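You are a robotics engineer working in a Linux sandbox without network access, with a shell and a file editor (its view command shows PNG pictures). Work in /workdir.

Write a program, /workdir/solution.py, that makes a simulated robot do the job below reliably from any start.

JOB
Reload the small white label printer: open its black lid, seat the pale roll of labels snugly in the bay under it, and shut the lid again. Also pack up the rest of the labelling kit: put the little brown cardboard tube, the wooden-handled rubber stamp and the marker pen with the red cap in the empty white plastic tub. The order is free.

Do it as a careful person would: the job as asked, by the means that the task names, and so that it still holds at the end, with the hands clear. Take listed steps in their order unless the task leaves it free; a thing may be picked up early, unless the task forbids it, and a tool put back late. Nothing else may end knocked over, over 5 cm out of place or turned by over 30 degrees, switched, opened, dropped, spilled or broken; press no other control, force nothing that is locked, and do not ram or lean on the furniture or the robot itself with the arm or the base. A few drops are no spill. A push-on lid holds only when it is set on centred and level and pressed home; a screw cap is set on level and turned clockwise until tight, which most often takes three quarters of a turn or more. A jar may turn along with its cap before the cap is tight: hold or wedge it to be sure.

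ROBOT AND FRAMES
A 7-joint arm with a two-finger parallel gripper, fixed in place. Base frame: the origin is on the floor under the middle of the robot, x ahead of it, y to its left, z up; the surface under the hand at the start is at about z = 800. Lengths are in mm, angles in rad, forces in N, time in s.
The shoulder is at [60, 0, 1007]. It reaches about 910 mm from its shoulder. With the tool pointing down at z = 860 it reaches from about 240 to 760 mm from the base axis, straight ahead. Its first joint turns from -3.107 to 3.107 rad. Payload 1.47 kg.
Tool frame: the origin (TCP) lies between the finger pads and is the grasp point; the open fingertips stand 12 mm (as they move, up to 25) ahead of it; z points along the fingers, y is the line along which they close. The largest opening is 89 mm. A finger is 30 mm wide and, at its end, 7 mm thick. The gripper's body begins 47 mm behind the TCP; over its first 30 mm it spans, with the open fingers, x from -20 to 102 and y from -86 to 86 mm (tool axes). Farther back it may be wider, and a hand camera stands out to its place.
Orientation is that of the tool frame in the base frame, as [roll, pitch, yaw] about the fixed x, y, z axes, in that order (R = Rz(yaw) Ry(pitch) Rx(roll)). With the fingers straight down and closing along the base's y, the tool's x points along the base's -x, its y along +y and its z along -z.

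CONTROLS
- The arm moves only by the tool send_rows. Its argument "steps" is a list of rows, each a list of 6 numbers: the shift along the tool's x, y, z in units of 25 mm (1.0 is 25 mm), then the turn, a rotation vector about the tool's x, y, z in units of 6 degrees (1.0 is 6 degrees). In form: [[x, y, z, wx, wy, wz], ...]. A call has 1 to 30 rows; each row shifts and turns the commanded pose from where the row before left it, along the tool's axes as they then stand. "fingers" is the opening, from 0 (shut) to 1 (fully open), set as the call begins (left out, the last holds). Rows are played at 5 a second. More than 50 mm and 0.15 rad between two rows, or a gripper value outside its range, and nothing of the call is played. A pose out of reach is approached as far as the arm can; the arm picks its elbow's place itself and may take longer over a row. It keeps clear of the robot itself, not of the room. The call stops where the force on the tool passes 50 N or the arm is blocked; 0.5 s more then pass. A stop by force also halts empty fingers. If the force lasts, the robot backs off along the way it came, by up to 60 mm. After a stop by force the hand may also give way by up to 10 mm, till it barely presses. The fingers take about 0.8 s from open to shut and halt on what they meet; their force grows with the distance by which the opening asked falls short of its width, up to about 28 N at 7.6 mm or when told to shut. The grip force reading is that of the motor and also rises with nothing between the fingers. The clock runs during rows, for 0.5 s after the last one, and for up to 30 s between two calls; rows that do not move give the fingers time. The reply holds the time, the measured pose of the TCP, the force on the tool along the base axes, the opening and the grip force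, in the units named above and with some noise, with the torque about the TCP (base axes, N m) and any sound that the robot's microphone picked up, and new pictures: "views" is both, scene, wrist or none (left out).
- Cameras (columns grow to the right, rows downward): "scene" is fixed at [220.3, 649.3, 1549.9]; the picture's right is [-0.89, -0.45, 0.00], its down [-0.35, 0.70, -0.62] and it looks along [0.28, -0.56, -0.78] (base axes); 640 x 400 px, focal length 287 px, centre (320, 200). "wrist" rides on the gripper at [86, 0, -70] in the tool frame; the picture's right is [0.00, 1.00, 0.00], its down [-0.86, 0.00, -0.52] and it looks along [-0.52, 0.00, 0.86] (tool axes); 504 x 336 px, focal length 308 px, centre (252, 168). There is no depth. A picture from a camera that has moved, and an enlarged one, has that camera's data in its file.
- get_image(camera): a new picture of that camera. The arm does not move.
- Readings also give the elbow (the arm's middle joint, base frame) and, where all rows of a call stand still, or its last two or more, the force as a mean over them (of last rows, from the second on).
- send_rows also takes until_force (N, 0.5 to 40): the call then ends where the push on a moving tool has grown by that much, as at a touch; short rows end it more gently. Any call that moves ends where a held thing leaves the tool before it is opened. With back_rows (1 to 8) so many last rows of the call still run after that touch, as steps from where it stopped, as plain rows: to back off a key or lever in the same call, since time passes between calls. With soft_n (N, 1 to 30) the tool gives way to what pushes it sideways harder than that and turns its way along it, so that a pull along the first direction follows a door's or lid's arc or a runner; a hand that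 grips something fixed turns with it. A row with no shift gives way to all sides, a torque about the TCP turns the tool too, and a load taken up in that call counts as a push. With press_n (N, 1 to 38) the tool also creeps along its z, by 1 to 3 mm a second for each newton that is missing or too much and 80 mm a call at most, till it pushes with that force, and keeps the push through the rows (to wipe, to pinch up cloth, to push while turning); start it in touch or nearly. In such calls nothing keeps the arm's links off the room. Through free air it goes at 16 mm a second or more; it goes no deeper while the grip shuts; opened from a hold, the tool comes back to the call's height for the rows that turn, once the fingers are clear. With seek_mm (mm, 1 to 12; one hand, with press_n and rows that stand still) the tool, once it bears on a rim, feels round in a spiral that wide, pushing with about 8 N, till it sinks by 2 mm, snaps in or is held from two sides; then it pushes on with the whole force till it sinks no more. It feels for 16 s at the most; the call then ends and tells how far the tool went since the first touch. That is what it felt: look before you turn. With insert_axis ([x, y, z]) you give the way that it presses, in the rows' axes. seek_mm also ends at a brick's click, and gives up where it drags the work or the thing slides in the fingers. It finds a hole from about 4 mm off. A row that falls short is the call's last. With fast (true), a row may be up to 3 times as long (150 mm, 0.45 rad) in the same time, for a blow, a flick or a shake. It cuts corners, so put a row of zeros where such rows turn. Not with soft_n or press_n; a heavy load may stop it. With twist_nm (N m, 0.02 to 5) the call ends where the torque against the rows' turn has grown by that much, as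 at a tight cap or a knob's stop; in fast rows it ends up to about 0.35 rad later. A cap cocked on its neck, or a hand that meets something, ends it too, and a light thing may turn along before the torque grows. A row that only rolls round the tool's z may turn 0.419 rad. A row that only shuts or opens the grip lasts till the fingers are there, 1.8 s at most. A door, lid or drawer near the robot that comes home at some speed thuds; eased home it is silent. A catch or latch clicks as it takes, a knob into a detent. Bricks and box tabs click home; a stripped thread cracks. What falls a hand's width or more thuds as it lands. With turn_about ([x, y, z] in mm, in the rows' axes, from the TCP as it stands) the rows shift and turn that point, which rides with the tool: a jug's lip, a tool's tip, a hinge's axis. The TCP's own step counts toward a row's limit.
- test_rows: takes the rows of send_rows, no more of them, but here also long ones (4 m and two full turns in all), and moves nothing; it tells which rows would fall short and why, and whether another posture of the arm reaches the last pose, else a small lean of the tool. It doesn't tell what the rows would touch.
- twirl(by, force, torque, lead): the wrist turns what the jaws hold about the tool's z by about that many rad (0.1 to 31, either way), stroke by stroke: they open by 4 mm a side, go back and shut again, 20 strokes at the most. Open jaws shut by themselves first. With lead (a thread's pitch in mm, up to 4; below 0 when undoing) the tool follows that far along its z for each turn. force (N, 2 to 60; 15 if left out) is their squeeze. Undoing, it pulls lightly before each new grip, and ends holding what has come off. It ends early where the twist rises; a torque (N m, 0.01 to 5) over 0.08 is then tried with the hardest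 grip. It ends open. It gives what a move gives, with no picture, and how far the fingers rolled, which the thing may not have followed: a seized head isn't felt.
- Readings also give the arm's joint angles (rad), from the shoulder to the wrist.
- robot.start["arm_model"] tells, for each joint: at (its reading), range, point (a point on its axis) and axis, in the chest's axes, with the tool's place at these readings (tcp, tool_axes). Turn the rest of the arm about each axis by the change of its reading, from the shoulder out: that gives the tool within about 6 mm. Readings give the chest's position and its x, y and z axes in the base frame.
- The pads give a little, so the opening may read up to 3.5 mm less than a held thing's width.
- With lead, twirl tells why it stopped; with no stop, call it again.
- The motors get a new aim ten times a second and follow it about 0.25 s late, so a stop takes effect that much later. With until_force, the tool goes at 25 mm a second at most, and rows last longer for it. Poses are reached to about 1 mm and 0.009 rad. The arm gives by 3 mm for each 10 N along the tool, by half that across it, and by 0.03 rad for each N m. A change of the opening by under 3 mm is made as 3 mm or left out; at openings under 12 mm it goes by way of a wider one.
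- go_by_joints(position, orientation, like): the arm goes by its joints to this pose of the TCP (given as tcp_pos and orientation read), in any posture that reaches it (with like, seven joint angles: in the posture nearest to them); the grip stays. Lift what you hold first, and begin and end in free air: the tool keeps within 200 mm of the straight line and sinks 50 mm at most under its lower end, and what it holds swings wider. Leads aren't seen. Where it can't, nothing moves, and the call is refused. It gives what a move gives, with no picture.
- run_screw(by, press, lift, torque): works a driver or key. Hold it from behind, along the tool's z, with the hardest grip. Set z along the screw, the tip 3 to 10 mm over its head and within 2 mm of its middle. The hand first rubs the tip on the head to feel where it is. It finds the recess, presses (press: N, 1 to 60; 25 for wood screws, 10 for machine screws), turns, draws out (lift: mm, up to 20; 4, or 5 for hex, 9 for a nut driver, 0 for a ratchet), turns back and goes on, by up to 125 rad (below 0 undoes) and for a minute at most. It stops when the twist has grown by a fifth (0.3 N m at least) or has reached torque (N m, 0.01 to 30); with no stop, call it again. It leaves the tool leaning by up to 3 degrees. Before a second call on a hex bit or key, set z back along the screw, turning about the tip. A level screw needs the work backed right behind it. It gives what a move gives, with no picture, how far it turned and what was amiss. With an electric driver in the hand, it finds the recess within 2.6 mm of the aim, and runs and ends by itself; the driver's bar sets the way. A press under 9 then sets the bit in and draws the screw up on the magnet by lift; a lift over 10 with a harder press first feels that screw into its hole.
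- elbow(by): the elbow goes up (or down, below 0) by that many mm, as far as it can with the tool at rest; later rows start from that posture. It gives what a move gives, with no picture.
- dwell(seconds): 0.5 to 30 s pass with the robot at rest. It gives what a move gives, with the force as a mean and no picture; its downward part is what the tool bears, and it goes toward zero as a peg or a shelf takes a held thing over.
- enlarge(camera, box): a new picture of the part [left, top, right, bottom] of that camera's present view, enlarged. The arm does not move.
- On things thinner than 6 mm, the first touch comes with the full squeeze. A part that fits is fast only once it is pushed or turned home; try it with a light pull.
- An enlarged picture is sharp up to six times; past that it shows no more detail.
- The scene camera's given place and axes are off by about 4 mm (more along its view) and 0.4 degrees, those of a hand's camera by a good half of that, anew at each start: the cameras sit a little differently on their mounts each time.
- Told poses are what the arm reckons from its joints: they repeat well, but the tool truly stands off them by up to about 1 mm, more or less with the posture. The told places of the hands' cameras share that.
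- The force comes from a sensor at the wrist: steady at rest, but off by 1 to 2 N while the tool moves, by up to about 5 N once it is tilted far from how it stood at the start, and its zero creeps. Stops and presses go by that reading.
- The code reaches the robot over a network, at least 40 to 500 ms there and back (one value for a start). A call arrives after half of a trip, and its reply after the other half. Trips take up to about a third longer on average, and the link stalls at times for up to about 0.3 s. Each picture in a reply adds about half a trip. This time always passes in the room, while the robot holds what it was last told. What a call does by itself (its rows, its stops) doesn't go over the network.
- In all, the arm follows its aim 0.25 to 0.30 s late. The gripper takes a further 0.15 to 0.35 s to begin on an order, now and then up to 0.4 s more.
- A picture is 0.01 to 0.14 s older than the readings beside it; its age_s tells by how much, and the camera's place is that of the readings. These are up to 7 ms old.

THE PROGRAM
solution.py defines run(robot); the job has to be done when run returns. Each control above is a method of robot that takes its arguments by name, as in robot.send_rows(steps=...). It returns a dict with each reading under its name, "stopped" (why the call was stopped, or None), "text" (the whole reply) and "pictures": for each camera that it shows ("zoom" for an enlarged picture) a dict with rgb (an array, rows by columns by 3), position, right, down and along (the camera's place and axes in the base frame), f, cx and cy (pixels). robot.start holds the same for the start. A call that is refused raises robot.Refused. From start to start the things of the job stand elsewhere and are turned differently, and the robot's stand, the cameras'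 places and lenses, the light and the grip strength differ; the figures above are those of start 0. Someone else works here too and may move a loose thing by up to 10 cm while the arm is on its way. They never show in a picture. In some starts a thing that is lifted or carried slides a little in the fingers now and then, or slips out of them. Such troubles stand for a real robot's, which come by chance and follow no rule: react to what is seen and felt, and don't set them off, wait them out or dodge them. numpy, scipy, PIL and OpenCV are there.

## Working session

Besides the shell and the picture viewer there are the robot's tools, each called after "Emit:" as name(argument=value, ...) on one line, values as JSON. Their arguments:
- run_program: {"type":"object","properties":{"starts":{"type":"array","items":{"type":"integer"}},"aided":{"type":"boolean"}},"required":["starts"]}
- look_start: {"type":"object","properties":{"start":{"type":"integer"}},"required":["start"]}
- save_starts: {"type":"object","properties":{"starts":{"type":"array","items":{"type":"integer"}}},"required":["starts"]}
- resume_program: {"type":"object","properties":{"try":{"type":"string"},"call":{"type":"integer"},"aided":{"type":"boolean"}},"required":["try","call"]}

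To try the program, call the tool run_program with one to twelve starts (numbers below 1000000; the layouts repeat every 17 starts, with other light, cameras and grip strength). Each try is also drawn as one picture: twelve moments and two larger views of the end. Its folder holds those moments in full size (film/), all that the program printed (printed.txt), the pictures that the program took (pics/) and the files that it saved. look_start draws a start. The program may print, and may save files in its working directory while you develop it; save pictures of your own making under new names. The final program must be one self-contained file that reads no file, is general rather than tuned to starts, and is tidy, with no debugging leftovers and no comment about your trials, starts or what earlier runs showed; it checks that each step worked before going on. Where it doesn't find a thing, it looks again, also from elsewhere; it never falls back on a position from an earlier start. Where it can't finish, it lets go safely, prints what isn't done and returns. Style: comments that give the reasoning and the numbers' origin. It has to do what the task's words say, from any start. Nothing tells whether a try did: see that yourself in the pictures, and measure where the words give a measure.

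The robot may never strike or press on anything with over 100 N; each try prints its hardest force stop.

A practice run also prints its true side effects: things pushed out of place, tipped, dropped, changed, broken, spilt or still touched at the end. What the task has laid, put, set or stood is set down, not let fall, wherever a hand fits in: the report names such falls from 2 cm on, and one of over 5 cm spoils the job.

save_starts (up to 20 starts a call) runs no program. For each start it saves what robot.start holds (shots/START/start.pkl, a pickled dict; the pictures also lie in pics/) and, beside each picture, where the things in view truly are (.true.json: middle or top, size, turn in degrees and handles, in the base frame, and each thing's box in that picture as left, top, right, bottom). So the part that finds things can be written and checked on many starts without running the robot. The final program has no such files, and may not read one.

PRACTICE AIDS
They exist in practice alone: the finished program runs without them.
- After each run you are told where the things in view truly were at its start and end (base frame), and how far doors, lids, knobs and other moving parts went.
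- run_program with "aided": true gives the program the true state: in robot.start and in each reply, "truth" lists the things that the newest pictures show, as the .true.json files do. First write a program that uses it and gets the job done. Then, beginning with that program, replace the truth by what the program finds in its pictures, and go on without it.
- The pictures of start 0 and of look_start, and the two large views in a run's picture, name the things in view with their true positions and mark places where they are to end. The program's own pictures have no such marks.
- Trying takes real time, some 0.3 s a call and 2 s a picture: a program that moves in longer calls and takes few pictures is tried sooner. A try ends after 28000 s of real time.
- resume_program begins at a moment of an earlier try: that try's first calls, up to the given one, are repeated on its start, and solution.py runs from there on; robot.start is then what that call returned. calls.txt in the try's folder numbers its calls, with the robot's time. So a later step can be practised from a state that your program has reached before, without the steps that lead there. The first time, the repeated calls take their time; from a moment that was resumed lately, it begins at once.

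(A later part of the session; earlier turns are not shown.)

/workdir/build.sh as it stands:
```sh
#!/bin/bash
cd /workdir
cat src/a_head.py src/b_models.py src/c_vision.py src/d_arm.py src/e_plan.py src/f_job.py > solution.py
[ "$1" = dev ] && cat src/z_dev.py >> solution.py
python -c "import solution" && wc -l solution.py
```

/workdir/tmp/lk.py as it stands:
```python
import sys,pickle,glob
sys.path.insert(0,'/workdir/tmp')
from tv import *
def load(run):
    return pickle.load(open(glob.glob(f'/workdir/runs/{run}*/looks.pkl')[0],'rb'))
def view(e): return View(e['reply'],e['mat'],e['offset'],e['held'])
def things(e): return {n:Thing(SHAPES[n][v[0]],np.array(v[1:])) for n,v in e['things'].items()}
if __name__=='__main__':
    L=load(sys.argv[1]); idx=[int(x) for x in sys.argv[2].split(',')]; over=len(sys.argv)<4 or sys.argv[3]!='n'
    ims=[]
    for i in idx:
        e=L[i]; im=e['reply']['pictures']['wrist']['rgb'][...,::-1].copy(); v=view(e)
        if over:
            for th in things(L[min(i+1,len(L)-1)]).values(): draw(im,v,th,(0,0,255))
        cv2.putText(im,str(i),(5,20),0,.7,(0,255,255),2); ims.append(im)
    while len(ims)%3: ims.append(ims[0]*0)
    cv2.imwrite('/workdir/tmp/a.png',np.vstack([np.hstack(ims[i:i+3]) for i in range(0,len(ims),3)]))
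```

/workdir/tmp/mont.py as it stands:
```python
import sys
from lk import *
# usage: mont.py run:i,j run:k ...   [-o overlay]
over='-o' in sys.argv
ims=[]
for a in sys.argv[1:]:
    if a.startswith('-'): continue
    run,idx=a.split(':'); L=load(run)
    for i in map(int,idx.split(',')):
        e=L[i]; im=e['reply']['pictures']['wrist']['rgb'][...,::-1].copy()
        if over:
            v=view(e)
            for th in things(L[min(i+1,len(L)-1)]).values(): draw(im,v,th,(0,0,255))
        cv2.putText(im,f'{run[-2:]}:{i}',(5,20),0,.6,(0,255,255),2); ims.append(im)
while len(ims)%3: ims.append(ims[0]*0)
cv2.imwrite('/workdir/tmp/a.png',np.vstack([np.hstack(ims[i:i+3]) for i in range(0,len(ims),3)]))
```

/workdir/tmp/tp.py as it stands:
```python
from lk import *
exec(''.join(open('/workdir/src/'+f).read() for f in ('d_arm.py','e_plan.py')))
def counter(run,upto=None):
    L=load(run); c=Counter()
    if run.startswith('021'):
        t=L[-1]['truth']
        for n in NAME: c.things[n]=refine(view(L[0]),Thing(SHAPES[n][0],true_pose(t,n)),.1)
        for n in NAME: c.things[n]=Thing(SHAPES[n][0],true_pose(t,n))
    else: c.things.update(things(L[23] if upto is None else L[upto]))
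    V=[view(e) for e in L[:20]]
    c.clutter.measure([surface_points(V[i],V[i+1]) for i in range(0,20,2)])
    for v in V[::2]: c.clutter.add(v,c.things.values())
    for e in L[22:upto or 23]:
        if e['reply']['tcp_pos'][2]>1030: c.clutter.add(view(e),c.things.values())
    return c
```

Emit:
run_program(starts=[38,35,37,39,41,42], aided=true)

```text
start 38: the program ran to its end; ended at 341 s after 172 calls; force stops 0; side effects: none; picture: runs/023_start38/film.png
truly, at the start (base frame, mm): label roll lid middle [525.0, 95.0, 876.0], turned to -0.0 degrees (shut 0.0, open 105.0); label roll middle [485.0, 183.0, 824.0], turned 170.0 degrees; spent roll core middle [622.0, 171.0, 806.0], turned 38.0 degrees; empty white tub middle [787.0, 21.0, 830.0], turned 91.0 degrees; rubber stamp middle [400.0, 191.0, 839.0], turned -178.0 degrees; marker pen middle [434.0, 347.0, 809.0], turned 22.0 degrees; label printer middle [476.0, 95.0, 836.0], turned -89.0 degrees
truly, at the end (base frame, mm): label roll lid middle [526.0, 93.0, 876.0], turned to -0.0 degrees (shut 0.0, open 105.0); spent roll core middle [788.0, 61.0, 810.0], turned -62.0 degrees; empty white tub middle [787.0, 21.0, 830.0], turned 91.0 degrees; rubber stamp middle [773.0, -12.0, 843.0], turned -59.0 degrees; marker pen middle [786.0, 16.0, 813.0], turned -54.0 degrees; label printer middle [477.0, 93.0, 836.0], turned -90.0 degrees; avocado middle [668.0, -133.0, 942.0], turned -137.0 degrees; avocado middle [709.0, -133.0, 977.0], turned 81.0 degrees; avocado middle [637.0, -183.0, 953.0], turned 123.0 degrees; avocado middle [718.0, -111.0, 921.0], turned 113.0 degrees; avocado middle [755.0, -92.0, 955.0], turned 92.0 degrees; avocado middle [747.0, -143.0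, 958.0], turned 82.0 degrees; avocado middle [665.0, -187.0, 905.0], turned -77.0 degrees; avocado middle [697.0, -196.0, 955.0], turned 102.0 degrees; avocado middle [728.0, -176.0, 906.0], turned -121.0 degrees; deep enamel bowl middle [722.0, -179.0, 898.0], turned 91.0 degrees
truly, parts that move: label roll lid turns from 0 (shut) to 105 (open) degrees: -0 at the start, -0 to 101.8 on the way, -0 at the end
pen touch -0.0
tube touch 5.7
stamp touch -0.3
rim 0.0 middle 0.15
rim 0.99 middle 0.04
roll touch 0.2
rim 0.98 middle 0.93
roll top True 1.5
rim 0.99 middle 0.91
rim 0.0 middle 0.19
tab top -0.2 True 9.2
rim 0.0 middle 0.17
rim 0.0 middle 0.16
Done.

start 35: the program ran to its end; ended at 330 s after 176 calls; force stops 0; side effects: none; picture: runs/023_start35/film.png
truly, at the start (base frame, mm): label roll lid middle [457.0, 78.0, 876.0], turned to -0.0 degrees (shut 0.0, open 105.0); label roll middle [427.0, 195.0, 824.0], turned 135.0 degrees; spent roll core middle [541.0, 311.0, 806.0], turned -110.0 degrees; empty white tub middle [593.0, 44.0, 830.0], turned 101.0 degrees; rubber stamp middle [410.0, 449.0, 839.0], turned 165.0 degrees; marker pen middle [464.0, 557.0, 809.0], turned 11.0 degrees; water mister trigger middle [393.0, 716.0, 980.0], turned to -0.0 degrees (shut 0.0, open 20.0); water mister middle [393.0, 747.0, 912.0], turned 91.0 degrees
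truly, at the end (base frame, mm): label roll lid middle [457.0, 80.0, 876.0], turned to 0.0 degrees (shut 0.0, open 105.0); spent roll core middle [575.0, 51.0, 810.0], turned 87.0 degrees; empty white tub middle [593.0, 44.0, 830.0], turned 101.0 degrees; rubber stamp middle [623.0, 9.0, 843.0], turned 87.0 degrees; marker pen middle [600.0, 46.0, 813.0], turned 86.0 degrees; label printer middle [408.0, 79.0, 836.0], turned -88.0 degrees; avocado middle [600.0, -151.0, 942.0], turned -137.0 degrees; avocado middle [641.0, -151.0, 977.0], turned 81.0 degrees; avocado middle [651.0, -129.0, 921.0], turned 113.0 degrees; avocado middle [687.0, -110.0, 955.0], turned 92.0 degrees; avocado middle [569.0, -200.0, 953.0], turned 123.0 degrees; dark cucumber middle [693.0, 167.0, 817.0], turned 155.0 degrees; lime middle [684.0, 253.0, 829.0], turned 174.0 degrees; avocado middle [680.0, -160.0, 958.0], turned 82.0 degrees; avocado middle [597.0, -205.0, 905.0], turned -77.0 degrees; lime middle [671.0, 310.0, 828.0], turned -141.0 degrees
truly, parts that move: label roll lid turns from 0 (shut) to 105 (open) degrees: -0 at the start, -0 to 103.8 on the way, 0 at the end; water mister trigger turns from 0 (shut) to 20 (open) degrees: -0 at the start, -0 to -0 on the way, -0 at the end
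pen touch 0.8
tube touch -0.4
stamp touch 0.4
rim 0.0 middle 0.3
rim 0.99 middle 0.27
roll touch -0.3
rim 0.99 middle 0.96
roll top True 0.9
rim 0.99 middle 0.95
rim 0.0 middle 0.17
tab top 0.2 True 10.4
rim 0.0 middle 0.27
rim 0.0 middle 0.27
Done.

start 37: the program ran to its end; ended at 370 s after 182 calls; force stops 0; side effects: none; picture: runs/023_start37/film.png
truly, at the start (base frame, mm): label roll lid middle [471.0, -12.0, 876.0], turned to -0.0 degrees (shut 0.0, open 105.0); label roll middle [591.0, 214.0, 824.0], turned 123.0 degrees; spent roll core middle [483.0, 122.0, 806.0], turned -85.0 degrees; empty white tub middle [634.0, -68.0, 830.0], turned -16.0 degrees; rubber stamp middle [389.0, 329.0, 839.0], turned -112.0 degrees; marker pen middle [580.0, 337.0, 809.0], turned 17.0 degrees; label printer middle [422.0, -7.0, 836.0], turned -96.0 degrees
truly, at the end (base frame, mm): label roll lid middle [470.0, -14.0, 876.0], turned to -0.0 degrees (shut 0.0, open 105.0); spent roll core middle [660.0, -36.0, 810.0], turned -30.0 degrees; empty white tub middle [633.0, -69.0, 830.0], turned -16.0 degrees; rubber stamp middle [629.0, -87.0, 829.0], turned 147.0 degrees; marker pen middle [626.0, -87.0, 812.0], turned -29.0 degrees; label printer middle [422.0, -8.0, 836.0], turned -97.0 degrees; avocado middle [583.0, -257.0, 942.0], turned -144.0 degrees; avocado middle [624.0, -262.0, 977.0], turned 74.0 degrees; avocado middle [546.0, -302.0, 953.0], turned 115.0 degrees; avocado middle [636.0, -242.0, 921.0], turned 106.0 degrees; avocado middle [675.0, -227.0, 955.0], turned 85.0 degrees; avocado middle [661.0, -276.0, 958.0], turned 75.0 degrees; avocado middle [574.0, -310.0, 905.0], turned -85.0 degrees; avocado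 middle [604.0, -323.0, 955.0], turned 95.0 degrees; avocado middle [637.0, -306.0, 906.0], turned -128.0 degrees; deep enamel bowl middle [631.0, -309.0, 898.0], turned 84.0 degrees
truly, parts that move: label roll lid turns from 0 (shut) to 105 (open) degrees: -0 at the start, -0 to 103 on the way, -0 at the end; water mister trigger turns from 0 (shut) to 20 (open) degrees: -0 at the start, -0 to -0 on the way, -0 at the end
108 s: the pen is not where it was
pen touch -0.4
tube touch 0.7
stamp touch 12.3
rim 0.0 middle 0.14
rim 0.99 middle 0.09
roll touch 0.3
rim 0.92 middle 0.98
roll top True 1.7
rim 0.97 middle 0.98
rim 0.0 middle 0.15
tab top 0.8 True 9.3
rim 0.0 middle 0.14
rim 0.0 middle 0.15
Done.

start 39: the program ran to its end; ended at 315 s after 174 calls; force stops 0; side effects: none; picture: runs/023_start39/film.png
truly, at the start (base frame, mm): label roll lid middle [518.0, 114.0, 876.0], turned to -0.0 degrees (shut 0.0, open 105.0); label roll middle [480.0, 288.0, 824.0], turned 101.0 degrees; spent roll core middle [607.0, 205.0, 806.0], turned 53.0 degrees; empty white tub middle [681.0, 86.0, 830.0], turned 1.0 degrees; rubber stamp middle [437.0, 476.0, 839.0], turned -33.0 degrees; marker pen middle [354.0, 539.0, 809.0], turned -66.0 degrees
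truly, at the end (base frame, mm): label roll lid middle [518.0, 113.0, 876.0], turned to -0.0 degrees (shut 0.0, open 105.0); spent roll core middle [638.0, 113.0, 810.0], turned 31.0 degrees; empty white tub middle [681.0, 86.0, 830.0], turned 1.0 degrees; rubber stamp middle [710.0, 70.0, 843.0], turned 33.0 degrees; marker pen middle [681.0, 88.0, 813.0], turned -149.0 degrees; label printer middle [469.0, 109.0, 836.0], turned -85.0 degrees; avocado middle [679.0, -102.0, 942.0], turned -132.0 degrees; avocado middle [728.0, -76.0, 921.0], turned 118.0 degrees; avocado middle [652.0, -154.0, 953.0], turned 127.0 degrees; avocado middle [680.0, -156.0, 905.0], turned -73.0 degrees; dark cucumber middle [768.0, -17.0, 817.0], turned 41.0 degrees; deep enamel bowl middle [737.0, -143.0, 898.0], turned 96.0 degrees; lime tub middle [744.0, 367.0, 835.0], turned 99.0 degrees; lettuce middle [513.0, -262.0, 920.0], turned 96.0 degrees
truly, parts that move: label roll lid turns from 0 (shut) to 105 (open) degrees: -0 at the start, -0 to 102.4 on the way, -0 at the end
pen touch 0.4
tube touch -2.6
stamp touch -0.1
rim 0.0 middle 0.26
rim 0.99 middle 0.22
roll touch 0.1
rim 0.99 middle 0.98
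roll top True 0.5
rim 0.99 middle 0.98
rim 0.0 middle 0.18
tab top -0.4 True 12.3
rim 0.0 middle 0.2
rim 0.03 middle 0.24
Done.

start 41: the program ran to its end; ended at 359 s after 174 calls; force stops 0; side effects: none; picture: runs/023_start41/film.png
truly, at the start (base frame, mm): label roll lid middle [526.0, 75.0, 876.0], turned to -0.0 degrees (shut 0.0, open 105.0); label roll middle [521.0, 269.0, 824.0], turned -162.0 degrees; spent roll core middle [627.0, 370.0, 806.0], turned -127.0 degrees; empty white tub middle [700.0, 83.0, 830.0], turned -90.0 degrees; rubber stamp middle [516.0, 541.0, 839.0], turned -146.0 degrees; marker pen middle [408.0, 364.0, 809.0], turned 164.0 degrees; label printer middle [477.0, 72.0, 836.0], turned -86.0 degrees; dark cucumber middle [624.0, 32.0, 818.0], turned -88.0 degrees; avocado middle [680.0, -146.0, 942.0], turned -134.0 degrees; avocado middle [651.0, -197.0, 953.0], turned 125.0 degrees; avocado middle [720.0, -144.0, 977.0], turned 84.0 degrees; lettuce middle [508.0, -300.0, 920.0], turned 94.0 degrees; avocado middle [729.0, -122.0, 921.0], turned 116.0 degrees
truly, at the end (base frame, mm): label roll lid middle [526.0, 75.0, 876.0], turned to -0.0 degrees (shut 0.0, open 105.0); spent roll core middle [725.0, 125.0, 810.0], turned -120.0 degrees; empty white tub middle [701.0, 83.0, 830.0], turned -90.0 degrees; rubber stamp middle [675.0, 43.0, 843.0], turned 107.0 degrees; marker pen middle [694.0, 80.0, 813.0], turned 105.0 degrees; label printer middle [477.0, 72.0, 836.0], turned -87.0 degrees; dark cucumber middle [624.0, 32.0, 818.0], turned -88.0 degrees; avocado middle [680.0, -146.0, 942.0], turned -134.0 degrees; avocado middle [720.0, -144.0, 977.0], turned 84.0 degrees;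 avocado middle [651.0, -197.0, 953.0], turned 125.0 degrees; avocado middle [729.0, -122.0, 921.0], turned 116.0 degrees; avocado middle [765.0, -101.0, 955.0], turned 95.0 degrees; avocado middle [760.0, -152.0, 958.0], turned 85.0 degrees; avocado middle [679.0, -200.0, 905.0], turned -75.0 degrees; avocado middle [712.0, -208.0, 955.0], turned 105.0 degrees; deep enamel bowl middle [736.0, -189.0, 898.0], turned 94.0 degrees
truly, parts that move: label roll lid turns from 0 (shut) to 105 (open) degrees: -0 at the start, -0 to 101.9 on the way, -0 at the end
pen touch 1.4
tube touch -0.1
stamp touch 2.1
rim 0.0 middle 0.14
rim 0.99 middle 0.03
roll touch -0.1
rim 0.97 middle 0.99
roll top True 1.4
rim 0.98 middle 0.98
rim 0.0 middle 0.17
tab top 0.3 True 11.8
rim 0.0 middle 0.14
rim 0.0 middle 0.14
Done.

start 42: the program ran to its end; ended at 364 s after 198 calls; force stops 0; side effects: none; picture: runs/023_start42/film.png
truly, at the start (base frame, mm): label roll lid middle [448.0, 102.0, 876.0], turned to -0.0 degrees (shut 0.0, open 105.0); label roll middle [392.0, 434.0, 824.0], turned -85.0 degrees; label roll bay top [452.0, 102.0, 814.0], turned -84.0 degrees; spent roll core middle [458.0, 182.0, 806.0], turned 16.0 degrees; empty white tub middle [635.0, 128.0, 830.0], turned -105.0 degrees; rubber stamp middle [280.0, 195.0, 839.0], turned -104.0 degrees; marker pen middle [413.0, 364.0, 809.0], turned 171.0 degrees; water mister middle [325.0, 763.0, 912.0], turned 96.0 degrees
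truly, at the end (base frame, mm): label roll lid middle [448.0, 105.0, 876.0], turned to 0.0 degrees (shut 0.0, open 105.0); spent roll core middle [608.0, 145.0, 810.0], turned -105.0 degrees; empty white tub middle [635.0, 128.0, 830.0], turned -105.0 degrees; rubber stamp middle [647.0, 87.0, 843.0], turned -124.0 degrees; marker pen middle [641.0, 130.0, 813.0], turned -124.0 degrees; label printer middle [399.0, 99.0, 836.0], turned -83.0 degrees; dark cucumber middle [522.0, 81.0, 816.0], turned -60.0 degrees; avocado middle [610.0, -113.0, 942.0], turned -132.0 degrees; avocado middle [651.0, -109.0, 977.0], turned 86.0 degrees; avocado middle [659.0, -87.0, 921.0], turned 118.0 degrees; avocado middle [693.0, -65.0, 955.0], turned 97.0 degrees; avocado middle [583.0, -165.0, 953.0], turned 128.0 degrees; lime middle [658.0, 296.0, 829.0], turned 179.0 degrees; avocado middle [690.0, -116.0, 958.0], turned 87.0 degrees; lime middle [640.0, 353.0, 828.0], turned -136.0 degrees; lime middle [685.0, 329.0, 856.0], turned -163.0 degrees
truly, parts that move: label roll lid turns from 0 (shut) to 105 (open) degrees: -0 at the start, -0 to 103.6 on the way, 0 at the end
94 s: the pen is not where it was
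pen touch 3.3
tube touch 0.3
stamp touch 8.3
rim 0.0 middle 0.2
rim 0.99 middle 0.12
271 s: the roll slipped out
rim 0.99 middle 0.18
roll touch -0.3
rim 0.99 middle 0.99
roll top True 1.2
rim 0.99 middle 0.99
rim 0.0 middle 0.19
tab top 1.1 True 7.8
rim 0.0 middle 0.19
rim 0.0 middle 0.17
Done.
```

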